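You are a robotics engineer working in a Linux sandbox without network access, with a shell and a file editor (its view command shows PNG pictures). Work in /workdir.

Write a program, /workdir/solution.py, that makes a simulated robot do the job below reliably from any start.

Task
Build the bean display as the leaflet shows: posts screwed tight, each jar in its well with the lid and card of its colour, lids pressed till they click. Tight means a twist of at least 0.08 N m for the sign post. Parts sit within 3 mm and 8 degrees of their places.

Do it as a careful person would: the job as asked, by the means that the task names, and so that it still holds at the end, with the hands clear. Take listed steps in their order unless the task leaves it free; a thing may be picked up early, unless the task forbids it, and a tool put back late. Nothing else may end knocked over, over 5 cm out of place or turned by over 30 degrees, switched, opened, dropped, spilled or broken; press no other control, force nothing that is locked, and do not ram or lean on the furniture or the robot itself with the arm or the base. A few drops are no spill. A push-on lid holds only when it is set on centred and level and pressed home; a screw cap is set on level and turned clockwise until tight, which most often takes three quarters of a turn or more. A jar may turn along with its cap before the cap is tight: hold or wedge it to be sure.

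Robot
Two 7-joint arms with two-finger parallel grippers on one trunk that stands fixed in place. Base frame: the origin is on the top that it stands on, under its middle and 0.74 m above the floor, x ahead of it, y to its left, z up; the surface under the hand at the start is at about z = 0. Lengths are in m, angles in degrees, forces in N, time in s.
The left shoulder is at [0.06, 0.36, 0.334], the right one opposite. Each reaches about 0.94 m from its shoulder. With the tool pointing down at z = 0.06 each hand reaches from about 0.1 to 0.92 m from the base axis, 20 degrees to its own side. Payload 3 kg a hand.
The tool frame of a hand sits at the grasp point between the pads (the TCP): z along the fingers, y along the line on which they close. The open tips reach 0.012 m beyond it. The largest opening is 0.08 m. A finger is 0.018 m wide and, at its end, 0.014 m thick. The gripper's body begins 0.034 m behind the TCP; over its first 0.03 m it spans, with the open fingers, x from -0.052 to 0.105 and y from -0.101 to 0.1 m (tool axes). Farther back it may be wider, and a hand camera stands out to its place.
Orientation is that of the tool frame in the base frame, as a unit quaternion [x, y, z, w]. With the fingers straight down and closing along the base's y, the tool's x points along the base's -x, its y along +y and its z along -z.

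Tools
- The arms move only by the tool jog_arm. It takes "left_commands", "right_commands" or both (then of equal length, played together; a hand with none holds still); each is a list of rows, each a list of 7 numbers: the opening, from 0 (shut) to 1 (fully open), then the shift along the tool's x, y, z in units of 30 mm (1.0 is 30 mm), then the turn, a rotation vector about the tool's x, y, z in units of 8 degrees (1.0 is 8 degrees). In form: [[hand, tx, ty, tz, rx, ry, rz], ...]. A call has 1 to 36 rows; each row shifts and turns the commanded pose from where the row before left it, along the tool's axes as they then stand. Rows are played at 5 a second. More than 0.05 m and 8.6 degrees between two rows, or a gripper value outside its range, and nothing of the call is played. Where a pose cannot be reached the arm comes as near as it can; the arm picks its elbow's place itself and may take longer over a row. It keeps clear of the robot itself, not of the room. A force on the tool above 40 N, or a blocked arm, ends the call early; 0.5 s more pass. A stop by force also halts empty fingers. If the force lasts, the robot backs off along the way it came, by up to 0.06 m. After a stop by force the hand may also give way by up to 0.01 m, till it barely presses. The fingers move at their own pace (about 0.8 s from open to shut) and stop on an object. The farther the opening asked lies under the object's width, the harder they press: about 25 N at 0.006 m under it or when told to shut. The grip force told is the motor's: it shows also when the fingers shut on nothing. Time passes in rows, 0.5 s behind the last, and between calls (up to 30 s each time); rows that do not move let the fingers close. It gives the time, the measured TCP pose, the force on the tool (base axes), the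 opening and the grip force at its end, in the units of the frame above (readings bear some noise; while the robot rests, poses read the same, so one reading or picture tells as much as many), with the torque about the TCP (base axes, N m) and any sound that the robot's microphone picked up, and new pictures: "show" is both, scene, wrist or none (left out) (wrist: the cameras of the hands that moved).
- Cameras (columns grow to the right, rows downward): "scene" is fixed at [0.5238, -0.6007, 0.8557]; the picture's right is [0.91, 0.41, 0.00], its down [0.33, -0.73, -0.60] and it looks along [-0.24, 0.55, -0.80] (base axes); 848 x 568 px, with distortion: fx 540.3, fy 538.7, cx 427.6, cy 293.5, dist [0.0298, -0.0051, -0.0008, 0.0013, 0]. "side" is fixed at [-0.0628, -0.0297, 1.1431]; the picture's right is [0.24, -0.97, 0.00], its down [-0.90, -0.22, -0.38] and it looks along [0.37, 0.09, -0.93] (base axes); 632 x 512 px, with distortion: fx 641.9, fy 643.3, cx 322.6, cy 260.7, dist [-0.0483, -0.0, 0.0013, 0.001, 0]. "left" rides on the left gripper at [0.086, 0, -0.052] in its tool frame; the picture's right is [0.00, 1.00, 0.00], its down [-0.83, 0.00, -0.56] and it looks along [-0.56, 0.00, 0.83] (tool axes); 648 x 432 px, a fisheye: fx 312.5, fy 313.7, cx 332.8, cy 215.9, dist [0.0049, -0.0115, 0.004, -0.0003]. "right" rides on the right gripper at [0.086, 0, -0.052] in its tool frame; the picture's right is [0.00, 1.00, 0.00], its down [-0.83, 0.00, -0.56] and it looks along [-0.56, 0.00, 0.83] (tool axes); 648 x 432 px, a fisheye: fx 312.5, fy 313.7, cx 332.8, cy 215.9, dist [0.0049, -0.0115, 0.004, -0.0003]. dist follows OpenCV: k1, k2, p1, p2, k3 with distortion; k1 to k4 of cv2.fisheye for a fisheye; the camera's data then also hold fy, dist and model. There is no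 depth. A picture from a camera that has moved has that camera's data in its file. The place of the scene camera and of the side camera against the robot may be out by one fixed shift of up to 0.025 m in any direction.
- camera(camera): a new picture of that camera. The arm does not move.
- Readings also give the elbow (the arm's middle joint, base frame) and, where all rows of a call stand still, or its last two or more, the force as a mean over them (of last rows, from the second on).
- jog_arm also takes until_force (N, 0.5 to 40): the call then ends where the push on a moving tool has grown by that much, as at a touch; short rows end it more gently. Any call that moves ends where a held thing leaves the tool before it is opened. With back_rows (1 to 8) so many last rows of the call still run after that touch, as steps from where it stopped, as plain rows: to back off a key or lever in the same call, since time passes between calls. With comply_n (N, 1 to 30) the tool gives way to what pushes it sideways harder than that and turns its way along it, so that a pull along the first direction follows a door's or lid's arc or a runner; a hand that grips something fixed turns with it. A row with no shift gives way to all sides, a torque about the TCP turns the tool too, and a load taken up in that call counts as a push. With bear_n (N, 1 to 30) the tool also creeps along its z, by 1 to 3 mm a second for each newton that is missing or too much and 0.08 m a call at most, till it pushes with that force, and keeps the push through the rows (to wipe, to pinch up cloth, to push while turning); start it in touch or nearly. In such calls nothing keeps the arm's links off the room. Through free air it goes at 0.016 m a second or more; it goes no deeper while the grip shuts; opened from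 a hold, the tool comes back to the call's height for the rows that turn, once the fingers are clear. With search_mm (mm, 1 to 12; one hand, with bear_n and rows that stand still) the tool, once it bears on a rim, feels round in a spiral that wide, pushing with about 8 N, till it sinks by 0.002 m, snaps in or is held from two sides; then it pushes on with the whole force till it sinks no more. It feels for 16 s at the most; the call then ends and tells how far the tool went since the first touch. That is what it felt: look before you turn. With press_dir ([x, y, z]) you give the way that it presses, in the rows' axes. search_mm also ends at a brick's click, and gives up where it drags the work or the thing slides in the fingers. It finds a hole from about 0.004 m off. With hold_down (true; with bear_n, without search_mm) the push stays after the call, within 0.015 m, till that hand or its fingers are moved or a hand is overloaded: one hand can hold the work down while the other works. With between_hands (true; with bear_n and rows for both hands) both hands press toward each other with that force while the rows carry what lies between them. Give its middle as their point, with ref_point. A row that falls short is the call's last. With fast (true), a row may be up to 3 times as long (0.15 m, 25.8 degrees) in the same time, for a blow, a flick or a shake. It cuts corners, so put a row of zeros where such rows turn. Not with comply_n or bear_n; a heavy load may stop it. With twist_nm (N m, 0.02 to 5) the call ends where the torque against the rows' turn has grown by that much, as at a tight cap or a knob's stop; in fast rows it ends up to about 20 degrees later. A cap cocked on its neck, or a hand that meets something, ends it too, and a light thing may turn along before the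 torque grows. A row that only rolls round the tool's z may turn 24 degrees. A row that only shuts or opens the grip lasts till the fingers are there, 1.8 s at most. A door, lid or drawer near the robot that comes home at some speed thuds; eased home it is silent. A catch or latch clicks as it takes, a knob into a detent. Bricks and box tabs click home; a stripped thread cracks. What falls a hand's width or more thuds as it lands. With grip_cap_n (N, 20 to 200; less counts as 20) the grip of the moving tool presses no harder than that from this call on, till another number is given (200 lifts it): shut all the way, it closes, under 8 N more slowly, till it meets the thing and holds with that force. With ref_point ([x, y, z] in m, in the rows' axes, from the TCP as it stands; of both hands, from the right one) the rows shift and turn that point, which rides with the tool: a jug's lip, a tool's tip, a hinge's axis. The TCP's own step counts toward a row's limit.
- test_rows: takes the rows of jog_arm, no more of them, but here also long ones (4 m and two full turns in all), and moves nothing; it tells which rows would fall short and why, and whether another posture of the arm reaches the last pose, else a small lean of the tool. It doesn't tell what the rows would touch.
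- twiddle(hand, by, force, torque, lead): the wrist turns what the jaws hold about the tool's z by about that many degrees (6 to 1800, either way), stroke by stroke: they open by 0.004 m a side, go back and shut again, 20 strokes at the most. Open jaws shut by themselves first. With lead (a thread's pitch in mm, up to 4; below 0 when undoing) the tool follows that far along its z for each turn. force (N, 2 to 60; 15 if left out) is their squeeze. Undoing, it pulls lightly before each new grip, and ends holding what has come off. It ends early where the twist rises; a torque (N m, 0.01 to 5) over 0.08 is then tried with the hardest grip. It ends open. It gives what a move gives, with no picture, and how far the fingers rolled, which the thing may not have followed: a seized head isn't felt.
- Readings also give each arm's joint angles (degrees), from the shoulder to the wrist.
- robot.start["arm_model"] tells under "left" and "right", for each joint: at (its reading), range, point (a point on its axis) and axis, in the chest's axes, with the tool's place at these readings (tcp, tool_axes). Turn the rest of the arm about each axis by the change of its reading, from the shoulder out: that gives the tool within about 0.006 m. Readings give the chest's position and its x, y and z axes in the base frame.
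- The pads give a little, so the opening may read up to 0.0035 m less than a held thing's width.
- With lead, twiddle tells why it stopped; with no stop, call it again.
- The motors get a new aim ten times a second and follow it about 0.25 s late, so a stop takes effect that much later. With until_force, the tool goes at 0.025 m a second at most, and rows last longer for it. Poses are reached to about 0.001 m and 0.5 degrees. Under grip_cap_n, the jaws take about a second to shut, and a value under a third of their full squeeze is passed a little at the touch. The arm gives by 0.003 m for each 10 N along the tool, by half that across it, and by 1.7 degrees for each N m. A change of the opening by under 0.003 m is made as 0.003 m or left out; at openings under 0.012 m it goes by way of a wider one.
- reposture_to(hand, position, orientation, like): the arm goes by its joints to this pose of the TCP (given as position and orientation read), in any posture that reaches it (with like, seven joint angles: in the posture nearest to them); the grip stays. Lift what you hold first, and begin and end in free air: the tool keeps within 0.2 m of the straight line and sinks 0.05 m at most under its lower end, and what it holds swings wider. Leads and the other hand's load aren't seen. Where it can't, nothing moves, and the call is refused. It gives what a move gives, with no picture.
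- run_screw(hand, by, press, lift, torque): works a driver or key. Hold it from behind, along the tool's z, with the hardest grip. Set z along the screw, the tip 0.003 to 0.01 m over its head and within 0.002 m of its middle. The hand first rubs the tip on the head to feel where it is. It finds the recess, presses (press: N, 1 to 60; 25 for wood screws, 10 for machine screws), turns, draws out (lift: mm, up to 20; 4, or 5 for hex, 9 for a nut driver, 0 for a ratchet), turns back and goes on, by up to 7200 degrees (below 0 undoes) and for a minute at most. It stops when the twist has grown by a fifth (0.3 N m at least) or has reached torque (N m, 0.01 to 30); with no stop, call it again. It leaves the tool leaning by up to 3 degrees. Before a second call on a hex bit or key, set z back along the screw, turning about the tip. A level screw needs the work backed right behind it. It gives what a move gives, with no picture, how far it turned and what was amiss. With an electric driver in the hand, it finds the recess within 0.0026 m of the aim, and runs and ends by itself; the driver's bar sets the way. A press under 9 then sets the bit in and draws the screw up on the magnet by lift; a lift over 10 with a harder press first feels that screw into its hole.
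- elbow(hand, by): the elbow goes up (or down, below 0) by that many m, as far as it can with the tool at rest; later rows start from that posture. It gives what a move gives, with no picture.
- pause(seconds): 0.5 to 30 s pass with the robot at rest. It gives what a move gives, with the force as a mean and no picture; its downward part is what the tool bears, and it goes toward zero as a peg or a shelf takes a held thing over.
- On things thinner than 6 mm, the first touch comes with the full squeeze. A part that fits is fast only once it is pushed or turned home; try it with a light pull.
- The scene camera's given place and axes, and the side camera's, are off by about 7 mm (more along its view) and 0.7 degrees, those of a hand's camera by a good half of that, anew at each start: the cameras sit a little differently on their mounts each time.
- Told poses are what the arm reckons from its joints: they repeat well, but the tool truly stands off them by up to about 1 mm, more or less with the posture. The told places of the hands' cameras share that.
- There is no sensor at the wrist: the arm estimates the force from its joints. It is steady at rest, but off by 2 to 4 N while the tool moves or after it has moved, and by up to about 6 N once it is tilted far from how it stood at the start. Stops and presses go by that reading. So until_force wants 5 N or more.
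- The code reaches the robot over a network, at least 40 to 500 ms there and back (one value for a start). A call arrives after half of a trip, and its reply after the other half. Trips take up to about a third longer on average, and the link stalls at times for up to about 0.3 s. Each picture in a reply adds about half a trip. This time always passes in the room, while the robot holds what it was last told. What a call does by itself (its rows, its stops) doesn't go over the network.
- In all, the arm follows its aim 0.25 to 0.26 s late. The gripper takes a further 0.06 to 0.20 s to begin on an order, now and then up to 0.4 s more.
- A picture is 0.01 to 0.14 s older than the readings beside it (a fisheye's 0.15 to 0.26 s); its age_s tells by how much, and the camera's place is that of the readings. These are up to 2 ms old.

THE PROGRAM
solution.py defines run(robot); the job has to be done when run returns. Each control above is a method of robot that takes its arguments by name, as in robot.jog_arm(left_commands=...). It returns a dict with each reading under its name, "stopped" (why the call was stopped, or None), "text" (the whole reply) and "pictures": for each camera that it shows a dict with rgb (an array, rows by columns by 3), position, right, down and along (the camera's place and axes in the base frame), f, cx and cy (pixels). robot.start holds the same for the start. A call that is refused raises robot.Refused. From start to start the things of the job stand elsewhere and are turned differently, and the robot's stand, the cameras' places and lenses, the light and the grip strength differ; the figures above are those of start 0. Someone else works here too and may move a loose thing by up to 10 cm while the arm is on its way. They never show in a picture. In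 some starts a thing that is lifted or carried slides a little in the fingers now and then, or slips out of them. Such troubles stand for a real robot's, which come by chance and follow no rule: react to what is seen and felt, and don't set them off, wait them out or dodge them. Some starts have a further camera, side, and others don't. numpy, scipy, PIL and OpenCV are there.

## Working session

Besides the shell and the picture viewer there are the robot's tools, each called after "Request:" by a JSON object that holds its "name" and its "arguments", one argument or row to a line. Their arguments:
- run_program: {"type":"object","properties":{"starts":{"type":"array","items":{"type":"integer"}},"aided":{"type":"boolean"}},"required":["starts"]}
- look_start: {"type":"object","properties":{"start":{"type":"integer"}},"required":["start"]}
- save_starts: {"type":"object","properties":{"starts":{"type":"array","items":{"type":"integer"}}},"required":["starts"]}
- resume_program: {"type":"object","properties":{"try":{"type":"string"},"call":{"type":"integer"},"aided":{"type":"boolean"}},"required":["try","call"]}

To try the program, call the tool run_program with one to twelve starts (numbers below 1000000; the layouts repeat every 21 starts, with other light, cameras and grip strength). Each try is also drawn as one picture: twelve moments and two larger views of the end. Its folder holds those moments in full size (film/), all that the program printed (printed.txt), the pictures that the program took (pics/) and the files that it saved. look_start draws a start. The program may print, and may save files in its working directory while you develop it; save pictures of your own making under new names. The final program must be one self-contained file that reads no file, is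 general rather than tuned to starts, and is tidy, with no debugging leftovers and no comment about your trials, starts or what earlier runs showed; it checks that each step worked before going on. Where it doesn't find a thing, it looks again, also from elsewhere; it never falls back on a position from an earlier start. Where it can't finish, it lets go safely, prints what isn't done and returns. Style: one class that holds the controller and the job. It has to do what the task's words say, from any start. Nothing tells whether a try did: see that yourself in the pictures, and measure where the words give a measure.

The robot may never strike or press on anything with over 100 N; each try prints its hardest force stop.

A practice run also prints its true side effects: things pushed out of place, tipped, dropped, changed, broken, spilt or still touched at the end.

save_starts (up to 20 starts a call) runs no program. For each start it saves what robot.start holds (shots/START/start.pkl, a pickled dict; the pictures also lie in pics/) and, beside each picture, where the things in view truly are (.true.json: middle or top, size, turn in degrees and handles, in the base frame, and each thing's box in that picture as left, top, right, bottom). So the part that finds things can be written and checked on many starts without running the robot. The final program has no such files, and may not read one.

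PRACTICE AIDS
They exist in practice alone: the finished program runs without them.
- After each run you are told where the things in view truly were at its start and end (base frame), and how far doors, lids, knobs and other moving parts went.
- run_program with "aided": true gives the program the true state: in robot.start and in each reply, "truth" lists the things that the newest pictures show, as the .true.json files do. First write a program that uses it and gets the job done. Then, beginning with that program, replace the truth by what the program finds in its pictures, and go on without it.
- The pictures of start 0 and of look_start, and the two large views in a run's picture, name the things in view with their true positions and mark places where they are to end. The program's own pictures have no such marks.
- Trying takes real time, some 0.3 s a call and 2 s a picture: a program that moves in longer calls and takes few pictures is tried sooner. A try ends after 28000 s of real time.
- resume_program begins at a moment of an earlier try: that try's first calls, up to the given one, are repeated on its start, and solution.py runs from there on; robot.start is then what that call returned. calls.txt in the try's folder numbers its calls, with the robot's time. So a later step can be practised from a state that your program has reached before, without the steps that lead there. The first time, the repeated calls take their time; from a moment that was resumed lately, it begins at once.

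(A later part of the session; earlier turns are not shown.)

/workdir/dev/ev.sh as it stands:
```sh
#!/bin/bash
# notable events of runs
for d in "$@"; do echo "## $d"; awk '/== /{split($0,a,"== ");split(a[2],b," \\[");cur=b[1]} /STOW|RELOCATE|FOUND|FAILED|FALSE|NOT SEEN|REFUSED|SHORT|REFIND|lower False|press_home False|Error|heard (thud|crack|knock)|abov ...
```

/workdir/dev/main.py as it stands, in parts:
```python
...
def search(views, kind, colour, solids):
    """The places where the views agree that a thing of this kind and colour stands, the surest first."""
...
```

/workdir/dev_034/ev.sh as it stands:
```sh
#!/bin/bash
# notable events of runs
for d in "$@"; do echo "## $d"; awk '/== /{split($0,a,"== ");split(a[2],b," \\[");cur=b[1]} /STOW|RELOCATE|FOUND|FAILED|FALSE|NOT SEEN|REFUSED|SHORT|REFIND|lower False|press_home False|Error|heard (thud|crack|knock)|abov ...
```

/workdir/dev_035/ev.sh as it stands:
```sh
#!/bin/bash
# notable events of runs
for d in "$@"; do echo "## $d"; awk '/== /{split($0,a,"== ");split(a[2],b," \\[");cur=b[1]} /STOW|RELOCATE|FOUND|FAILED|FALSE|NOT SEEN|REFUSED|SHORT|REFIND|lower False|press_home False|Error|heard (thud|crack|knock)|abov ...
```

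Request:
{"name": "run_program", "arguments": {
  "starts": [95,96,97,98,99,100,101,102,103,104,105]
}}

```text
start 95: the program ran to its end; ended at 1553 s after 636 calls; force stops 0; side effects: none; picture: runs/044_start95/film.png
truly, at the start (base frame, m): house blend jar middle [0.284, 0.401, 0.031], turned -98.0 degrees; house blend card middle [0.277, -0.24, 0.028], turned -97.0 degrees; highland coffee jar middle [0.207, 0.406, 0.031], turned -177.0 degrees; highland coffee card middle [0.286, -0.161, 0.028], turned -97.0 degrees; filter coffee jar middle [0.086, 0.145, 0.031], turned 151.0 degrees; filter coffee card middle [0.333, -0.246, 0.028], turned -97.0 degrees; valley coffee jar middle [0.268, 0.524, 0.031], turned -14.0 degrees; valley coffee card middle [0.342, -0.167, 0.028], turned -97.0 degrees; brass finial middle [0.403, 0.22, 0.013], turned -116.0 degrees; brass finial middle [0.151, 0.226, 0.013], turned 157.0 degrees; header sign middle [0.348, 0.112, 0.023], turned -89.0 degrees; jar lid middle [0.436, -0.317, 0.008], turned 51.0 degrees; jar lid middle [0.404, 0.077, 0.008], turned -84.0 degrees; jar lid middle [0.141, -0.132, 0.008], turned -142.0 degrees; jar lid middle [0.406, -0.019, 0.008], turned 96.0 degrees; sign post middle [0.385, 0.461, 0.09], turned -77.0 degrees
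truly, at the end (base frame, m): house blend jar middle [0.258, 0.257, 0.045], turned 161.0 degrees; house blend card middle [0.208, 0.257, 0.037], turned 90.0 degrees; highland coffee jar middle [0.26, 0.173, 0.045], turned 123.0 degrees; highland coffee card middle [0.208, 0.173, 0.037], turned -90.0 degrees; filter coffee jar middle [0.26, 0.089, 0.045], turned 136.0 degrees; filter coffee card middle [0.208, 0.088, 0.037], turned -90.0 degrees; valley coffee jar middle [0.258, 0.005, 0.045], turned 122.0 degrees; valley coffee card middle [0.208, 0.004, 0.037], turned -90.0 degrees; brass finial middle [0.299, -0.034, 0.181], turned -56.0 degrees; brass finial middle [0.299, 0.296, 0.181], turned 145.0 degrees; header sign middle [0.299, 0.13, 0.146], turned -90.0 degrees; jar lid middle [0.258, 0.257, 0.074], turned -173.0 degrees; jar lid middle [0.26, 0.173, 0.074], turned -54.0 degrees; jar lid middle [0.26, 0.089, 0.074], turned -172.0 degrees; jar lid middle [0.258, 0.005, 0.074], turned -160.0 degrees; sign post middle [0.299, -0.034, 0.1], turned -150.0 degrees
147 pics; 636 calls; cpu 316 clock 1553.2 MB 228

start 96: the program ran to its end; ended at 1495 s after 638 calls; force stops 0; side effects: none; picture: runs/044_start96/film.png
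truly, at the start (base frame, m): house blend jar middle [0.457, 0.09, 0.031], turned 124.0 degrees; house blend card middle [0.35, -0.543, 0.028], turned -63.0 degrees; highland coffee jar middle [0.456, -0.114, 0.031], turned 12.0 degrees; highland coffee card middle [0.314, -0.472, 0.028], turned -63.0 degrees; filter coffee jar middle [0.449, -0.031, 0.031], turned 24.0 degrees; filter coffee card middle [0.4, -0.518, 0.028], turned -63.0 degrees; valley coffee jar middle [0.142, 0.233, 0.031], turned 55.0 degrees; valley coffee card middle [0.364, -0.447, 0.028], turned -63.0 degrees; brass finial middle [0.078, 0.048, 0.013], turned 120.0 degrees; brass finial middle [0.119, -0.145, 0.013], turned -122.0 degrees; header sign middle [0.375, -0.192, 0.023], turned -90.0 degrees; jar lid middle [0.23, -0.498, 0.008], turned 72.0 degrees; jar lid middle [0.127, -0.212, 0.008], turned 47.0 degrees; jar lid middle [0.222, -0.415, 0.008], turned -14.0 degrees; jar lid middle [0.445, -0.233, 0.008], turned -41.0 degrees; sign post middle [0.32, 0.148, 0.09], turned -105.0 degrees
truly, at the end (base frame, m): house blend jar middle [0.266, -0.025, 0.045], turned 51.0 degrees; house blend card middle [0.215, -0.028, 0.037], turned -88.0 degrees; highland coffee jar middle [0.27, -0.11, 0.045], turned 13.0 degrees; highland coffee card middle [0.218, -0.112, 0.037], turned 92.0 degrees; filter coffee jar middle [0.272, -0.195, 0.045], turned 48.0 degrees; filter coffee card middle [0.221, -0.196, 0.037], turned 92.0 degrees; valley coffee jar middle [0.275, -0.279, 0.045], turned 163.0 degrees; valley coffee card middle [0.224, -0.281, 0.037], turned 92.0 degrees; brass finial middle [0.304, 0.014, 0.181], turned 32.0 degrees; brass finial middle [0.317, -0.315, 0.181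], turned -75.0 degrees; header sign middle [0.311, -0.15, 0.146], turned -88.0 degrees; jar lid middle [0.266, -0.025, 0.074], turned -92.0 degrees; jar lid middle [0.27, -0.11, 0.074], turned 64.0 degrees; jar lid middle [0.272, -0.195, 0.074], turned 65.0 degrees; jar lid middle [0.275, -0.279, 0.074], turned 142.0 degrees; sign post middle [0.304, 0.014, 0.1], turned -111.0 degrees
147 pics; 638 calls; cpu 250 clock 1495.0 MB 213

start 97: the program ran to its end; ended at 1379 s after 579 calls; force stops 0; side effects: none; picture: runs/044_start97/film.png
truly, at the start (base frame, m): house blend jar middle [0.509, 0.276, 0.031], turned -98.0 degrees; house blend card middle [0.31, -0.359, 0.028], turned -90.0 degrees; highland coffee jar middle [0.089, -0.038, 0.031], turned 169.0 degrees; highland coffee card middle [0.31, -0.279, 0.028], turned -90.0 degrees; filter coffee jar middle [0.319, 0.236, 0.031], turned -143.0 degrees; filter coffee card middle [0.366, -0.359, 0.028], turned -90.0 degrees; valley coffee jar middle [0.066, 0.187, 0.031], turned -122.0 degrees; valley coffee card middle [0.366, -0.279, 0.028], turned -90.0 degrees; brass finial middle [0.485, 0.022, 0.013], turned 95.0 degrees; brass finial middle [0.206, 0.257, 0.013], turned 137.0 degrees; header sign middle [0.387, -0.034, 0.023], turned -91.0 degrees; jar lid middle [0.491, -0.339, 0.008], turned -136.0 degrees; jar lid middle [0.451, -0.082, 0.008], turned -129.0 degrees; jar lid middle [0.217, -0.303, 0.008], turned -55.0 degrees; jar lid middle [0.277, -0.502, 0.008], turned -155.0 degrees; sign post middle [0.41, 0.268, 0.09], turned -81.0 degrees
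truly, at the end (base frame, m): house blend jar middle [0.259, 0.107, 0.045], turned 172.0 degrees; house blend card middle [0.207, 0.107, 0.037], turned 90.0 degrees; highland coffee jar middle [0.258, 0.023, 0.045], turned -162.0 degrees; highland coffee card middle [0.207, 0.023, 0.037], turned -90.0 degrees; filter coffee jar middle [0.258, -0.061, 0.045], turned -101.0 degrees; filter coffee card middle [0.207, -0.06, 0.037], turned -90.0 degrees; valley coffee jar middle [0.257, -0.146, 0.045], turned 28.0 degrees; valley coffee card middle [0.207, -0.146, 0.037], turned -90.0 degrees; brass finial middle [0.297, -0.184, 0.181], turned 20.0 degrees; brass finial middle [0.299, 0.145, 0.181], turned 47.0 degrees; header sign middle [0.298, -0.019, 0.146], turned -90.0 degrees; jar lid middle [0.259, 0.107, 0.074], turned -46.0 degrees; jar lid middle [0.258, 0.023, 0.074], turned -99.0 degrees; jar lid middle [0.258, -0.061, 0.074], turned -23.0 degrees; jar lid middle [0.257, -0.146, 0.074], turned -35.0 degrees; sign post middle [0.297, -0.184, 0.1], turned -129.0 degrees
139 pics; 579 calls; cpu 203 clock 1379.0 MB 213

start 98: the program ran to its end; ended at 1423 s after 612 calls; force stops 0; side effects: none; picture: runs/044_start98/film.png
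truly, at the start (base frame, m): house blend jar middle [0.459, 0.263, 0.031], turned 85.0 degrees; house blend card middle [0.26, -0.5, 0.028], turned -87.0 degrees; highland coffee jar middle [0.168, 0.101, 0.031], turned -90.0 degrees; highland coffee card middle [0.255, -0.42, 0.028], turned -87.0 degrees; filter coffee jar middle [0.298, 0.077, 0.031], turned 69.0 degrees; filter coffee card middle [0.315, -0.497, 0.028], turned -87.0 degrees; valley coffee jar middle [0.11, 0.178, 0.031], turned -22.0 degrees; valley coffee card middle [0.311, -0.417, 0.028], turned -87.0 degrees; brass finial middle [0.323, 0.238, 0.013], turned -107.0 degrees; brass finial middle [0.463, -0.085, 0.013], turned -127.0 degrees; header sign middle [0.379, -0.091, 0.023], turned -89.0 degrees; jar lid middle [0.454, -0.263, 0.008], turned -14.0 degrees; jar lid middle [0.442, -0.166, 0.008], turned 104.0 degrees; jar lid middle [0.137, -0.584, 0.008], turned 71.0 degrees; jar lid middle [0.395, -0.437, 0.008], turned -135.0 degrees; sign post middle [0.453, 0.071, 0.09], turned -83.0 degrees
truly, at the end (base frame, m): house blend jar middle [0.266, -0.025, 0.045], turned 161.0 degrees; house blend card middle [0.213, -0.027, 0.037], turned -88.0 degrees; highland coffee jar middle [0.269, -0.109, 0.045], turned -147.0 degrees; highland coffee card middle [0.218, -0.111, 0.037], turned 92.0 degrees; filter coffee jar middle [0.272, -0.193, 0.045], turned 43.0 degrees; filter coffee card middle [0.221, -0.195, 0.037], turned 92.0 degrees; valley coffee jar middle [0.276, -0.276, 0.045], turned 83.0 degrees; valley coffee card middle [0.225, -0.279, 0.037], turned -88.0 degrees; brass finial middle [0.304, 0.015, 0.181], turned -134.0 degrees; brass finial middle [0.317, -0.313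, 0.181], turned 164.0 degrees; header sign middle [0.31, -0.149, 0.146], turned -88.0 degrees; jar lid middle [0.266, -0.025, 0.074], turned 168.0 degrees; jar lid middle [0.269, -0.109, 0.074], turned 76.0 degrees; jar lid middle [0.272, -0.193, 0.074], turned 158.0 degrees; jar lid middle [0.276, -0.276, 0.074], turned -59.0 degrees; sign post middle [0.304, 0.016, 0.1], turned -92.0 degrees
146 pics; 611 calls; cpu 227 clock 1423.3 MB 221

start 99: the program ran to its end; ended at 1714 s after 631 calls; force stops 0; side effects: none; picture: runs/044_start99/film.png
truly, at the start (base frame, m): house blend jar middle [0.072, 0.206, 0.031], turned 126.0 degrees; house blend card middle [0.315, -0.192, 0.028], turned -93.0 degrees; highland coffee jar middle [0.198, 0.549, 0.031], turned -61.0 degrees; highland coffee card middle [0.32, -0.112, 0.028], turned -93.0 degrees; filter coffee jar middle [0.311, 0.567, 0.031], turned -155.0 degrees; filter coffee card middle [0.371, -0.195, 0.028], turned -93.0 degrees; valley coffee jar middle [0.291, 0.432, 0.031], turned 19.0 degrees; valley coffee card middle [0.376, -0.115, 0.028], turned -93.0 degrees; brass finial middle [0.525, 0.46, 0.013], turned -102.0 degrees; brass finial middle [0.476, 0.084, 0.013], turned -21.0 degrees; header sign middle [0.349, 0.128, 0.023], turned -91.0 degrees; jar lid middle [0.164, -0.163, 0.008], turned -153.0 degrees; jar lid middle [0.462, 0.21, 0.008], turned 119.0 degrees; jar lid middle [0.251, -0.235, 0.008], turned 7.0 degrees; jar lid middle [0.452, -0.108, 0.008], turned -111.0 degrees; sign post middle [0.421, 0.407, 0.09], turned -58.0 degrees
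truly, at the end (base frame, m): house blend jar middle [0.26, 0.257, 0.045], turned 52.0 degrees; house blend card middle [0.208, 0.256, 0.037], turned 90.0 degrees; highland coffee jar middle [0.26, 0.173, 0.045], turned -165.0 degrees; highland coffee card middle [0.208, 0.172, 0.037], turned -90.0 degrees; filter coffee jar middle [0.261, 0.088, 0.045], turned 161.0 degrees; filter coffee card middle [0.209, 0.088, 0.037], turned -90.0 degrees; valley coffee jar middle [0.26, 0.004, 0.045], turned -161.0 degrees; valley coffee card middle [0.209, 0.005, 0.037], turned -90.0 degrees; brass finial middle [0.3, -0.033, 0.181], turned 108.0 degrees; brass finial middle [0.299, 0.296, 0.181], turned 39.0 degrees; header sign middle [0.299, 0.131, 0.146], turned -90.0 degrees; jar lid middle [0.26, 0.257, 0.074], turned 58.0 degrees; jar lid middle [0.26, 0.173, 0.074], turned 135.0 degrees; jar lid middle [0.261, 0.088, 0.074], turned -24.0 degrees; jar lid middle [0.26, 0.004, 0.074], turned -5.0 degrees; sign post middle [0.3, -0.034, 0.1], turned -113.0 degrees
146 pics; 631 calls; cpu 289 clock 1713.9 MB 213

start 100: the program ran to its end; ended at 1562 s after 634 calls; force stops 0; side effects: none; picture: runs/044_start100/film.png
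truly, at the start (base frame, m): house blend jar middle [0.17, 0.256, 0.031], turned -122.0 degrees; house blend card middle [0.351, -0.505, 0.028], turned -89.0 degrees; highland coffee jar middle [0.093, -0.111, 0.031], turned -126.0 degrees; highland coffee card middle [0.349, -0.425, 0.028], turned -89.0 degrees; filter coffee jar middle [0.218, 0.086, 0.031], turned -147.0 degrees; filter coffee card middle [0.407, -0.504, 0.028], turned -89.0 degrees; valley coffee jar middle [0.087, 0.053, 0.031], turned 84.0 degrees; valley coffee card middle [0.405, -0.424, 0.028], turned -89.0 degrees; brass finial middle [0.396, -0.18, 0.013], turned -76.0 degrees; brass finial middle [0.455, -0.107, 0.013], turned -56.0 degrees; header sign middle [0.358, -0.17, 0.023], turned -90.0 degrees; jar lid middle [0.242, -0.558, 0.008], turned -174.0 degrees; jar lid middle [0.412, -0.332, 0.008], turned -86.0 degrees; jar lid middle [0.251, -0.428, 0.008], turned -15.0 degrees; jar lid middle [0.382, -0.622, 0.008], turned -175.0 degrees; sign post middle [0.43, 0.057, 0.09], turned -96.0 degrees
truly, at the end (base frame, m): house blend jar middle [0.262, -0.028, 0.045], turned -164.0 degrees; house blend card middle [0.212, -0.031, 0.037], turned -87.0 degrees; highland coffee jar middle [0.267, -0.111, 0.045], turned -131.0 degrees; highland coffee card middle [0.217, -0.113, 0.037], turned 93.0 degrees; filter coffee jar middle [0.272, -0.196, 0.045], turned -70.0 degrees; filter coffee card middle [0.22, -0.198, 0.037], turned 93.0 degrees; valley coffee jar middle [0.276, -0.28, 0.045], turned -148.0 degrees; valley coffee card middle [0.224, -0.281, 0.037], turned -87.0 degrees; brass finial middle [0.317, -0.316, 0.181], turned -14.0 degrees; brass finial middle [0.302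, 0.014, 0.181], turned 36.0 degrees; header sign middle [0.31, -0.151, 0.146], turned -87.0 degrees; jar lid middle [0.262, -0.028, 0.074], turned 58.0 degrees; jar lid middle [0.267, -0.111, 0.074], turned -69.0 degrees; jar lid middle [0.272, -0.196, 0.074], turned 44.0 degrees; jar lid middle [0.276, -0.28, 0.074], turned -69.0 degrees; sign post middle [0.317, -0.316, 0.1], turned -113.0 degrees
149 pics; 634 calls; cpu 270 clock 1561.8 MB 214

start 101: the program ran to its end; ended at 1663 s after 669 calls; force stops 0; side effects: none; picture: runs/044_start101/film.png
truly, at the start (base frame, m): house blend jar middle [0.286, 0.271, 0.031], turned 128.0 degrees; house blend card middle [0.261, -0.351, 0.028], turned -88.0 degrees; highland coffee jar middle [0.542, 0.294, 0.031], turned 151.0 degrees; highland coffee card middle [0.259, -0.271, 0.028], turned -88.0 degrees; filter coffee jar middle [0.131, 0.071, 0.031], turned -125.0 degrees; filter coffee card middle [0.317, -0.349, 0.028], turned -88.0 degrees; valley coffee jar middle [0.195, 0.23, 0.031], turned 57.0 degrees; valley coffee card middle [0.315, -0.269, 0.028], turned -88.0 degrees; brass finial middle [0.447, 0.065, 0.013], turned -65.0 degrees; brass finial middle [0.274, 0.424, 0.013], turned 25.0 degrees; header sign middle [0.367, -0.01, 0.023], turned -86.0 degrees; jar lid middle [0.458, -0.378, 0.008], turned 6.0 degrees; jar lid middle [0.441, 0.155, 0.008], turned 93.0 degrees; jar lid middle [0.166, -0.264, 0.008], turned 33.0 degrees; jar lid middle [0.448, -0.215, 0.008], turned 2.0 degrees; sign post middle [0.412, 0.322, 0.09], turned -87.0 degrees
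truly, at the end (base frame, m): house blend jar middle [0.259, 0.107, 0.045], turned -126.0 degrees; house blend card middle [0.207, 0.106, 0.037], turned 90.0 degrees; highland coffee jar middle [0.259, 0.022, 0.045], turned 104.0 degrees; highland coffee card middle [0.208, 0.022, 0.037], turned -90.0 degrees; filter coffee jar middle [0.258, -0.061, 0.045], turned 146.0 degrees; filter coffee card middle [0.207, -0.062, 0.037], turned 90.0 degrees; valley coffee jar middle [0.26, -0.145, 0.045], turned -123.0 degrees; valley coffee card middle [0.208, -0.145, 0.037], turned 90.0 degrees; brass finial middle [0.299, -0.185, 0.181], turned -12.0 degrees; brass finial middle [0.298, 0.145, 0.181], turned -5.0 degrees; header sign middle [0.299, -0.019, 0.146], turned -90.0 degrees; jar lid middle [0.259, 0.107, 0.074], turned -157.0 degrees; jar lid middle [0.259, 0.022, 0.074], turned 109.0 degrees; jar lid middle [0.258, -0.061, 0.074], turned 108.0 degrees; jar lid middle [0.26, -0.145, 0.074], turned 107.0 degrees; sign post middle [0.299, -0.185, 0.1], turned -140.0 degrees
154 pics; 666 calls; cpu 268 clock 1662.6 MB 221

start 102: the program ran to its end; ended at 1380 s after 511 calls; force stops 0; side effects: none; picture: runs/044_start102/film.png
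truly, at the start (base frame, m): house blend jar middle [0.14, 0.176, 0.031], turned -15.0 degrees; house blend card middle [0.328, -0.454, 0.028], turned -92.0 degrees; highland coffee jar middle [0.493, 0.327, 0.031], turned 127.0 degrees; highland coffee card middle [0.33, -0.374, 0.028], turned -92.0 degrees; filter coffee jar middle [0.451, 0.116, 0.031], turned -112.0 degrees; filter coffee card middle [0.384, -0.455, 0.028], turned -92.0 degrees; valley coffee jar middle [0.242, 0.32, 0.031], turned -136.0 degrees; valley coffee card middle [0.386, -0.375, 0.028], turned -92.0 degrees; brass finial middle [0.402, -0.168, 0.013], turned -47.0 degrees; brass finial middle [0.514, 0.182, 0.013], turned 161.0 degrees; header sign middle [0.358, -0.07, 0.023], turned -90.0 degrees; jar lid middle [0.468, -0.492, 0.008], turned 121.0 degrees; jar lid middle [0.459, -0.086, 0.008], turned 61.0 degrees; jar lid middle [0.094, -0.081, 0.008], turned 164.0 degrees; jar lid middle [0.415, -0.234, 0.008], turned 84.0 degrees; sign post middle [0.277, 0.234, 0.09], turned -56.0 degrees
truly, at the end (base frame, m): house blend jar middle [0.26, 0.055, 0.045], turned 1.0 degrees; house blend card middle [0.208, 0.056, 0.037], turned 90.0 degrees; highland coffee jar middle [0.26, -0.029, 0.045], turned 67.0 degrees; highland coffee card middle [0.209, -0.028, 0.037], turned -90.0 degrees; filter coffee jar middle [0.26, -0.113, 0.045], turned -126.0 degrees; filter coffee card middle [0.208, -0.112, 0.037], turned 90.0 degrees; valley coffee jar middle [0.26, -0.195, 0.045], turned -76.0 degrees; valley coffee card middle [0.208, -0.196, 0.037], turned -90.0 degrees; brass finial middle [0.402, -0.168, 0.013], turned -47.0 degrees; brass finial middle [0.514, 0.182, 0.013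], turned 161.0 degrees; header sign middle [0.358, -0.07, 0.023], turned -90.0 degrees; jar lid middle [0.26, 0.055, 0.074], turned -74.0 degrees; jar lid middle [0.26, -0.029, 0.074], turned 92.0 degrees; jar lid middle [0.26, -0.113, 0.074], turned -137.0 degrees; jar lid middle [0.26, -0.195, 0.074], turned -156.0 degrees; sign post middle [0.3, 0.094, 0.1], turned -72.0 degrees
RuntimeError: no way was found to seat each card
118 pics; 511 calls; cpu 244 clock 1379.5 MB 213

start 103: the program ran to its end; ended at 1541 s after 561 calls; force stops 0; side effects: none; picture: runs/044_start103/film.png
truly, at the start (base frame, m): house blend jar middle [0.455, 0.441, 0.031], turned -170.0 degrees; house blend card middle [0.323, -0.332, 0.028], turned -85.0 degrees; highland coffee jar middle [0.435, 0.076, 0.031], turned -96.0 degrees; highland coffee card middle [0.316, -0.252, 0.028], turned -85.0 degrees; filter coffee jar middle [0.282, 0.457, 0.031], turned 78.0 degrees; filter coffee card middle [0.379, -0.327, 0.028], turned -85.0 degrees; valley coffee jar middle [0.257, 0.329, 0.031], turned -68.0 degrees; valley coffee card middle [0.372, -0.247, 0.028], turned -85.0 degrees; brass finial middle [0.377, 0.384, 0.013], turned -11.0 degrees; brass finial middle [0.15, 0.215, 0.013], turned -34.0 degrees; header sign middle [0.351, 0.048, 0.023], turned -90.0 degrees; jar lid middle [0.113, -0.226, 0.008], turned 41.0 degrees; jar lid middle [0.427, -0.001, 0.008], turned 78.0 degrees; jar lid middle [0.465, -0.237, 0.008], turned -109.0 degrees; jar lid middle [0.474, -0.105, 0.008], turned -102.0 degrees; sign post middle [0.444, 0.356, 0.09], turned -87.0 degrees
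truly, at the end (base frame, m): house blend jar middle [0.259, 0.156, 0.045], turned 114.0 degrees; house blend card middle [0.208, 0.158, 0.037], turned 90.0 degrees; highland coffee jar middle [0.259, 0.073, 0.045], turned -110.0 degrees; highland coffee card middle [0.208, 0.072, 0.037], turned -90.0 degrees; filter coffee jar middle [0.258, -0.011, 0.045], turned 48.0 degrees; filter coffee card middle [0.207, -0.011, 0.037], turned 90.0 degrees; valley coffee jar middle [0.258, -0.094, 0.045], turned -143.0 degrees; valley coffee card middle [0.207, -0.094, 0.037], turned -90.0 degrees; brass finial middle [0.298, -0.133, 0.181], turned -116.0 degrees; brass finial middle [0.299, 0.196, 0.181], turned -49.0 degrees; header sign middle [0.299, 0.032, 0.146], turned -90.0 degrees; jar lid middle [0.259, 0.156, 0.074], turned -109.0 degrees; jar lid middle [0.259, 0.073, 0.074], turned 48.0 degrees; jar lid middle [0.258, -0.011, 0.074], turned -109.0 degrees; jar lid middle [0.258, -0.094, 0.074], turned -87.0 degrees; sign post middle [0.298, -0.134, 0.1], turned -138.0 degrees
138 pics; 561 calls; cpu 220 clock 1540.5 MB 213

start 104: the program ran to its end; ended at 1349 s after 525 calls; force stops 0; side effects: none; picture: runs/044_start104/film.png
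truly, at the start (base frame, m): house blend jar middle [0.113, 0.159, 0.031], turned 83.0 degrees; house blend card middle [0.25, -0.345, 0.028], turned -96.0 degrees; highland coffee jar middle [0.306, 0.513, 0.031], turned -30.0 degrees; highland coffee card middle [0.258, -0.265, 0.028], turned -96.0 degrees; filter coffee jar middle [0.183, 0.292, 0.031], turned -20.0 degrees; filter coffee card middle [0.306, -0.35, 0.028], turned -96.0 degrees; valley coffee jar middle [0.263, 0.42, 0.031], turned 37.0 degrees; valley coffee card middle [0.314, -0.271, 0.028], turned -96.0 degrees; brass finial middle [0.405, 0.183, 0.013], turned -33.0 degrees; brass finial middle [0.427, -0.077, 0.013], turned -3.0 degrees; header sign middle [0.358, 0.03, 0.023], turned -90.0 degrees; jar lid middle [0.035, -0.202, 0.008], turned 139.0 degrees; jar lid middle [0.433, 0.089, 0.008], turned -132.0 degrees; jar lid middle [0.564, -0.309, 0.008], turned 176.0 degrees; jar lid middle [0.397, -0.234, 0.008], turned 130.0 degrees; sign post middle [0.377, 0.334, 0.09], turned -111.0 degrees
truly, at the end (base frame, m): house blend jar middle [0.259, 0.155, 0.045], turned 99.0 degrees; house blend card middle [0.207, 0.157, 0.037], turned 90.0 degrees; highland coffee jar middle [0.258, 0.071, 0.045], turned -81.0 degrees; highland coffee card middle [0.22, -0.185, 0.002], turned 87.0 degrees; filter coffee jar middle [0.258, -0.012, 0.045], turned 85.0 degrees; filter coffee card middle [0.207, -0.012, 0.037], turned 90.0 degrees; valley coffee jar middle [0.259, -0.095, 0.045], turned -158.0 degrees; valley coffee card middle [0.208, -0.096, 0.037], turned 90.0 degrees; brass finial middle [0.405, 0.183, 0.013], turned -33.0 degrees; brass finial middle [0.427, -0.077, 0.013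], turned -3.0 degrees; header sign middle [0.358, 0.03, 0.023], turned -90.0 degrees; jar lid middle [0.259, 0.155, 0.074], turned 4.0 degrees; jar lid middle [0.258, 0.071, 0.074], turned -117.0 degrees; jar lid middle [0.258, -0.012, 0.074], turned -124.0 degrees; jar lid middle [0.259, -0.095, 0.074], turned 176.0 degrees; sign post middle [0.299, -0.135, 0.1], turned -143.0 degrees
RuntimeError: no way was found to seat each card
117 pics; 525 calls; cpu 265 clock 1348.8 MB 213

start 105: the program ran to its end; ended at 1528 s after 589 calls; force stops 0; side effects: none; picture: runs/044_start105/film.png
truly, at the start (base frame, m): house blend jar middle [0.485, 0.402, 0.031], turned -29.0 degrees; house blend card middle [0.324, -0.301, 0.028], turned -81.0 degrees; highland coffee jar middle [0.268, 0.289, 0.031], turned -107.0 degrees; highland coffee card middle [0.312, -0.222, 0.028], turned -81.0 degrees; filter coffee jar middle [0.125, 0.231, 0.031], turned 135.0 degrees; filter coffee card middle [0.379, -0.293, 0.028], turned -81.0 degrees; valley coffee jar middle [0.26, 0.372, 0.031], turned 139.0 degrees; valley coffee card middle [0.367, -0.214, 0.028], turned -81.0 degrees; brass finial middle [0.446, -0.16, 0.013], turned 174.0 degrees; brass finial middle [0.038, 0.186, 0.013], turned 157.0 degrees; header sign middle [0.368, 0.029, 0.023], turned -93.0 degrees; jar lid middle [0.185, -0.341, 0.008], turned 98.0 degrees; jar lid middle [0.552, 0.317, 0.008], turned 25.0 degrees; jar lid middle [0.505, -0.338, 0.008], turned -21.0 degrees; jar lid middle [0.448, -0.092, 0.008], turned -93.0 degrees; sign post middle [0.381, 0.325, 0.09], turned -82.0 degrees
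truly, at the end (base frame, m): house blend jar middle [0.259, 0.155, 0.045], turned -89.0 degrees; house blend card middle [0.208, 0.155, 0.037], turned -90.0 degrees; highland coffee jar middle [0.26, 0.072, 0.045], turned -122.0 degrees; highland coffee card middle [0.208, 0.072, 0.037], turned -90.0 degrees; filter coffee jar middle [0.259, -0.013, 0.045], turned -140.0 degrees; filter coffee card middle [0.208, -0.012, 0.037], turned -90.0 degrees; valley coffee jar middle [0.259, -0.098, 0.045], turned -160.0 degrees; valley coffee card middle [0.207, -0.096, 0.037], turned -90.0 degrees; brass finial middle [0.299, 0.194, 0.181], turned -142.0 degrees; brass finial middle [0.298, -0.136, 0.181], turned 141.0 degrees; header sign middle [0.298, 0.03, 0.146], turned -90.0 degrees; jar lid middle [0.259, 0.155, 0.074], turned -53.0 degrees; jar lid middle [0.26, 0.072, 0.074], turned -36.0 degrees; jar lid middle [0.259, -0.013, 0.074], turned 39.0 degrees; jar lid middle [0.259, -0.098, 0.074], turned 102.0 degrees; sign post middle [0.299, 0.194, 0.1], turned -69.0 degrees
138 pics; 589 calls; cpu 199 clock 1527.8 MB 220
```

```bash
cd /workdir; dev/ev.sh $(cd runs; ls -d 044_*) | grep -v "(True,)" | cut -c1-150
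```

```text
## 044_start100
:   REFIND BASE [-7.4 -8.3 -0.1] 2.4176994876345197
yellow jar:   RELOCATE yellow jar
yellow jar:   FOUND [43.2 73.1  0. ] lean 0.0 0.0
yellow jar:   CARRY_OUT FAILED
yellow lid: #70 take_aim v2 m0.82 c1.48 d[ 0.2  0.8 -5.5] r3.5 lean3.7
blue lid: #79 take_aim v2 m0.91 c1.41 d[-0.1  0.1 -6.8] r0.3 lean0.5
## 044_start101
green jar:   STOW
green jar:   RELOCATE green jar
green jar:   FOUND [-0.7  3.6  0. ] lean 0.0 0.96
green jar:   CARRY_OUT FAILED
green lid:   RELOCATE green lid
green lid:   FOUND [ 34.8 -56.4   0. ] lean 0.0 0.0
green lid:   CARRY_OUT FAILED
blue card: #105 take_aim v2 m0.88 c1.00 d[-0.4 -4.9 -4.7] r8.9 lean8.7
blue card:   [455] REFUSED reposture_to right [ 82. -16.  50. 170. -37.  70.  44.] [ 0.05 -0.14  0.17]
blue card:   [456] REFUSED reposture_to right [ 82. -16.  50. 170. -37.  70.  44.] [ 0.05 -0.14  0.17]
blue card:   [457] REFUSED reposture_to right [ 82. -16.  50. 170. -37.  70.  44.] [ 0.05 -0.14  0.17]
sign: #130 take_aim v2 m0.69 c1.26 d[-0.   1.2 -4.3] r1.1 lean0.9
sign:   TRAVEL FAILED left () [ 57. -16.   0. 143.   1.  52. -33.] from [ 56. -16.   1. 143.   1.  52. -34.] mate [  0. -35.   0.  95. 
sign:   STOW
sign:   RELOCATE sign
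sign:   FOUND [ -1.2   0.9 123.3] lean 0.0 0.78
sign:   CARRY_OUT FAILED
## 044_start102
yellow card:   STOW
yellow card:   RELOCATE yellow card
yellow card:   FOUND [ 1.2 -0.7 14.1] lean 0.0 0.83
yellow card:   CARRY_OUT FAILED
yellow card:   STOW
yellow card:   RELOCATE yellow card
yellow card:   FOUND [-1.8  0.8  0. ] lean 0.0 0.67
yellow card:   CARRY_OUT FAILED
green card:    raise RuntimeError(f"no way was found to seat each {kind}")
green card:RuntimeError: no way was found to seat each card
## 044_start103
## 044_start104
yellow jar:   RELOCATE yellow jar
yellow jar:   FOUND [ 0.8 -0.6  0. ] lean 0.0 1.0
green card:   TRAVEL FAILED left () [ 21. -16.  50. 165.  27.  28. -44.] from [  33.   33.   43.  111.  -29.   47. -171.] mate [ 19. -35.   0
green card:   STOW
green card:   RELOCATE green card
green card:   FOUND [-49.6  67.9   2. ] lean 90.0 0.0
green card:   CARRY_OUT FAILED
yellow card:    raise RuntimeError(f"no way was found to seat each {kind}")
yellow card:RuntimeError: no way was found to seat each card
## 044_start105
## 044_start95
post: #30 finish v2 m0.86 c2.00 d[0.3 0.2 4.1] r0.3 lean0.2
## 044_start96
:   REFIND BASE [-6.7 -8.2 -0.1] 2.3981806192460167
yellow lid:   [385] SHORT left by [-0.5 -0.1  3.4] [-0.22 -0.36  0.19] at [ 276.3 -279.1   81.6] q [  40.8   48.1   35.4   95.6  -35.    48. 
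yellow lid:   [387] SHORT left by [-0.4 -0.1  3.4] [-0.2  -0.25  0.07] at [ 276.4 -279.1   81.6] q [  40.8   48.1   35.4   95.6  -35.    48. 
## 044_start97
## 044_start98
:   REFIND BASE [-7.3 -6.9 -0.1] 2.449781722372121
yellow jar:   [147] REFUSED reposture_to right [-30. -12.  92. 140.  13.  71.  -6.] [ 0.23 -0.04  0.18]
blue jar:   RELOCATE blue jar
blue jar:   FOUND [-74.   -3.2   0. ] lean 0.0 0.0
blue jar:   CARRY_OUT FAILED
## 044_start99
post: #25 finish v2 m0.88 c1.85 d[0.1 0.6 4. ] r0.4 lean0.1
blue jar:   RELOCATE blue jar
blue jar:   FOUND [ 52.3 -28.4   0. ] lean 0.0 0.0
blue jar:   CARRY_OUT FAILED
```

```bash
cd /workdir && awk '/== .*card/{p=1} p' runs/044_start102/log.txt | cut -c1-170 | head -70
```

```text
-- ckpt 350 == red card [ 327.7 -454.4    5. ] -> [208.4  55.8  14.1] left pitch 15 grip [ 0. 22. 44.] cost 5.3 t=960 cpu=145
      #89 confirms red card m0.84 c1.00 d[-0.8  1.9  0. ] r[ 0.   0.  -0.1]
      #91 take_aim v2 m0.90 c1.70 d[ 0.6 -0.3 -0.6] r1.3 lean1.5
   [375] lower True off [0.2 0.3 6.9] F [-1.1 -0.7 -0.5] w 0.0031
      #93 seen_in v2 m0.74 c1.27 d[-0.1  1.3  0.2] r0.2 lean0.4
      #95 finish v2 m0.76 c2.00 d[-0.6 -0.1 -0.3] r0.8 lean0.8
      #95 <genexpr> red card m0.72 c2.00 d[-0.4  0.   0. ] r[0.   0.   0.03]
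      #95 <genexpr> red card m0.60 c2.00 d[-0.2  0.3  0. ] r[0.   0.   0.01]
-- ckpt 381 == blue card [ 383.6 -456.     5. ] -> [ 208.  -112.5   14.1] right pitch 15 grip [ 0. 22. 44.] cost 5.3 t=1052 cpu=169
      #96 confirms blue card m0.87 c1.00 d[-0.4 -0.2  0. ] r[0.  0.  0.1]
      #98 take_aim v2 m0.94 c1.45 d[-0.3 -0.2  0.1] r0.5 lean0.5
   [408] lower True off [-0.3  0.4  7.1] F [-0.3  1.  -1. ] w 0.0031
      #100 seen_in v2 m0.84 c1.14 d[ 0.4  0.4 -0.5] r0.4 lean0.3
      #102 finish v2 m0.76 c1.42 d[-0.1  1.2 -1.3] r0.3 lean0.0
      #102 <genexpr> blue card m0.77 c1.01 d[-0.1  0.6  0. ] r[ 0.    0.   -0.21]
      #102 <genexpr> blue card m0.59 c1.42 d[-0.2  0.2  0. ] r[ 0.    0.   -0.18]
-- ckpt 414 == yellow card [ 385.7 -376.     5. ] -> [ 207.4 -196.    14.1] left pitch 0 grip [ 0. 22. 49.] cost 5.4 t=1131 cpu=183
      #103 confirms yellow card m0.95 c1.00 d[-0.9  1.6  0. ] r[0.   0.   0.08]
   [432] jog_arm left stopped in row 3 (left hand): the held thing left the tool [ 207.3 -174.4  112.5] [ 0.1  0.2 -1.3]
   TRAVEL FAILED right (True,) [ 68. -21.  57. 167.  -7.  69.  90.] from [ 19. -35.   0.  95.   0.  85.  -0.] mate [  29.   30.   45.  125.  -34.   38. -172.]
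   TRAVEL FAILED right (True,) [ 83.  14.  61. 166. -54.  88. -77.] from [ 19. -35.   0.  95.   0.  85.  -0.] mate [  29.   30.   45.  125.  -34.   38. -172.]
   STOW
   RELOCATE yellow card
      #107 confirms yellow card m0.51 c0.89 d[-1.2 -0.8  0. ] r[-0.    0.    0.09]
      #107 confirms yellow card m0.00 c1.12 d[0. 0. 0.] r[0. 0. 0.]
      #107 confirms yellow card m0.83 c1.88 d[ 1.8 -1.5  0. ] r[0.   0.   0.21]
      #107 review finial m1.00 c0.60 d[ 0.5 -0.   0. ] r[0. 0. 0.]
      #107 review finial m0.94 c1.78 d[ 0.  -0.1  0. ] r[0. 0. 0.]
      #107 review sign m0.78 c1.51 d[0.  0.1 0. ] r[ 0.    0.   -0.11]
      #107 review green card m0.99 c1.00 d[-0.6 -0.9  0. ] r[ 0.    0.   -0.35]
   FOUND [ 1.2 -0.7 14.1] lean 0.0 0.83
   CARRY_OUT FAILED
-- ckpt 448 == yellow card [ 208.5 -196.8   14.1] -> [ 206.7 -195.3   14.1] left pitch -15 grip [ -0. -22.  49.] cost 9.5 t=1237 cpu=225
      #108 confirms yellow card m0.75 c1.00 d[ 1.4 -1.   0. ] r[0.   0.   0.89]
   [455] jog_arm left stopped in row 10 (left hand): the held thing left the tool [ 209.5 -174.7  120.8] [ 0.8  1.5 -2.1]
   STOW
   RELOCATE yellow card
      #110 confirms yellow card m0.67 c1.00 d[-1.8  0.8  0. ] r[-0.   -0.   -0.88]
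      #110 review finial m0.93 c1.00 d[0.7 0.1 0. ] r[0. 0. 0.]
      #110 review finial m0.97 c0.74 d[ 0.9 -0.2  0. ] r[0. 0. 0.]
      #110 review sign m0.93 c1.19 d[ 1.2 -0.   0. ] r[0.   0.   0.04]
      #110 review green card m1.00 c1.52 d[-0.6  0.1  0. ] r[ 0.    0.   -0.15]
   FOUND [-1.8  0.8  0. ] lean 0.0 0.67
   CARRY_OUT FAILED
-- ckpt 460 == green card [ 329.9 -374.2    5. ] -> [207.6 -27.3  14.1] left pitch 0 grip [  0. -22.  49.] cost 5.2 t=1263 cpu=229
      #111 confirms green card m1.00 c1.00 d[-0.  -1.3  0. ] r[ 0.    0.   -0.49]
      #113 track_base base m0.77 c0.16 d[ 1.2 -2.1  0. ] r[0.   0.   0.16]
      #113 take_aim v2 m0.65 c1.29 d[ 0.5  1.6 -2.5] r1.6 lean1.6
   [490] lower True off [-0.2 -0.7  7.4] F [ 0.5  0.8 -1.3] w 0.0031
      #115 seen_in v2 m0.83 c0.80 d[0.2 1.  0.2] r0.3 lean0.5
      #117 track_base base m0.50 c0.32 d[-0.3  0.5  0. ] r[ 0.    0.   -0.03]
      #117 finish v2 m0.73 c2.00 d[-0.   0.2 -0.9] r1.4 lean1.4
      #117 <genexpr> green card m0.74 c2.00 d[0.2 0.1 0. ] r[ 0.    0.   -0.16]
      #117 <genexpr> green card m0.70 c2.00 d[0.2 0.4 0. ] r[ 0.    0.   -0.25]
   [501] jog_arm left stopped in row 17 (left hand): FORCE [208.8 -29.1  72.2] [ 0.5  0.7 -1.7]
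   press_home True top 60.1
Traceback (most recent call last):
  File "solution.py", line 2132, in guarded
    try: f(b)
         ~^^^
  File "solution.py", line 2145, in f
    b.assemble()
    ~~~~~~~~~~^^
  File "solution.py", line 1990, in assemble
    self.do_step(kind)
    ~~~~~~~~~~~~^^^^^^
  File "solution.py", line 1984, in do_step
    raise RuntimeError(f"no way was found to seat each {kind}")
RuntimeError: no way was found to seat each card
```

```bash
cd /workdir && awk '/== green card/{p=1} p' runs/044_start104/log.txt | cut -c1-170 | head -30
```

```text
-- ckpt 427 == green card [ 258.1 -265.2    5. ] -> [207.3  72.1  14.1] left pitch 0 grip [ 0. 22. 49.] cost 5.4 t=1109 cpu=192
      #99 confirms green card m0.81 c1.00 d[-0.2  0.6  0. ] r[ 0.    0.   -0.04]
   [441] reposture_to left stopped (left hand): the held thing left the tool [ 244.3 -229.7  153.2] [ 0.4 -0.4  0.2]
   TRAVEL FAILED left () [ 21. -16.  50. 165.  27.  28. -44.] from [  33.   33.   43.  111.  -29.   47. -171.] mate [ 19. -35.   0.  95.   0.  85.  -0.]
   STOW
   RELOCATE green card
      #101 confirms green card m0.01 c1.34 d[-2.6 -0.4  0. ] r[-0.   -0.    1.05]
      #101 confirms green card m0.00 c0.85 d[0. 0. 0.] r[0. 0. 0.]
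      #101 confirms green card m0.00 c0.67 d[0. 0. 0.] r[0. 0. 0.]
      #101 confirms green card m0.00 c0.79 d[0. 0. 0.] r[0. 0. 0.]
      #101 confirms green card m0.00 c2.00 d[0. 0. 0.] r[0. 0. 0.]
      #101 confirms green card m0.00 c2.00 d[0. 0. 0.] r[0. 0. 0.]
      #102 confirms green card m0.01 c2.07 d[-2.6 -0.4  0. ] r[-0.   -0.    1.05]
      #102 confirms green card m0.00 c0.85 d[0. 0. 0.] r[0. 0. 0.]
      #102 confirms green card m0.00 c0.67 d[0. 0. 0.] r[0. 0. 0.]
      #102 confirms green card m0.00 c1.48 d[0. 0. 0.] r[0. 0. 0.]
      #102 confirms green card m0.00 c2.58 d[0. 0. 0.] r[0. 0. 0.]
      #102 confirms green card m0.00 c3.00 d[0. 0. 0.] r[0. 0. 0.]
      #102 review finial m0.99 c3.00 d[0.1 0.4 0. ] r[0. 0. 0.]
      #102 review finial m0.00 c0.00 d[0. 0. 0.] r[0. 0. 0.]
      #102 review sign m0.73 c1.28 d[3.1 0.5 0. ] r[ 0.    0.   -1.14]
      #102 review blue card m0.98 c2.70 d[-0.3  0.7  0. ] r[ 0.    0.   -0.11]
      #102 review yellow card m0.96 c3.00 d[-0.2  0.6  0. ] r[ 0.    0.   -0.12]
   FOUND [-49.6  67.9   2. ] lean 90.0 0.0
   CARRY_OUT FAILED
-- ckpt 449 == blue card [ 305.8 -351.     5. ] -> [207.1 -11.9  14.1] left pitch 15 grip [ 0. 22. 44.] cost 4.9 t=1154 cpu=204
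      #103 confirms blue card m0.83 c1.00 d[-0.3  1.2  0. ] r[0.   0.   0.36]
      #105 take_aim v2 m0.81 c1.48 d[ 0.1  0.2 -0.1] r0.3 lean0.3
   [468] lower True off [-0.3 -0.3  7. ] F [ 0.4 -2.   0.8] w 0.0033
      #107 seen_in v2 m0.94 c0.84 d[0.2 0.2 0.4] r0.2 lean0.4
```

```bash
cd /workdir && cat > dev/gstat.py <<'E'
import glob,re,collections,sys
S=collections.defaultdict(lambda:[0,[],[]])
for f in sorted(glob.glob('runs/*/log.txt')):
    run=f.split('/')[1]
    if int(run[:3])<int(sys.argv[1]): continue
    cur=None;test=False
    for l in open(f):
        m=re.search(r'== (?:\w+ )?(\w+) \[.*?\] -> \[.*?\] (\w+) pitch (-?\d+) grip \[(.*?)\]',l)
        if m:
            g=[abs(round(float(v))) for v in m[4].split()]
            cur=(m[1],abs(int(m[3])),g[1],g[2]);S[cur][0]+=1;test=False
        elif 'TEST DROP' in l: test=True
        elif cur and not test:
            if 'left the tool' in l: S[cur][1].append(run[1:3]+':'+run[9:])
            m=re.search(r'take_aim v\d m\S+ c\S+ d\[(.*?)\] r(\S+)',l)
            if m and float(m[1].split()[2])<-3.5: S[cur][2].append(round(-float(m[1].split()[2])))
for k in sorted(S):
    if S[k][0]>=4 or S[k][1]: print(k,*S[k])
E
python3 dev/gstat.py 29
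```

```text
('card', 0, 22, 49) 51 ['29:51', '44:102', '44:104'] [5]
('card', 15, 22, 44) 68 ['34:81'] []
('card', 15, 22, 49) 15 ['44:102'] [18]
('card', 30, 22, 44) 16 [] []
('card', 30, 22, 49) 10 [] []
('finial', 0, 0, 16) 60 [] []
('finial', 15, 0, 16) 31 ['34:83'] []
('jar', 0, 0, 43) 88 ['32:56', '32:56', '34:81', '34:83', '44:101'] [11, 28]
('jar', 15, 0, 43) 88 ['32:63'] [29]
('jar', 30, 0, 43) 24 [] []
('jar', 42, 0, 43) 7 [] []
('lid', 0, 0, 14) 97 [] []
('lid', 15, 0, 16) 38 [] []
('lid', 15, 7, 16) 8 [] []
('lid', 30, 0, 17) 22 [] [7]
('lid', 30, 7, 17) 10 [] [6]
('lid', 42, 0, 17) 15 [] [4]
('lid', 52, 7, 17) 5 [] []
('post', 0, 0, 136) 109 ['29:51', '32:54', '34:80'] []
('post', 15, 0, 136) 6 [] []
('sign', 0, 0, 50) 22 [] [4]
('sign', 0, 10, 50) 13 ['44:101'] [4]
('sign', 0, 20, 50) 5 [] []
```

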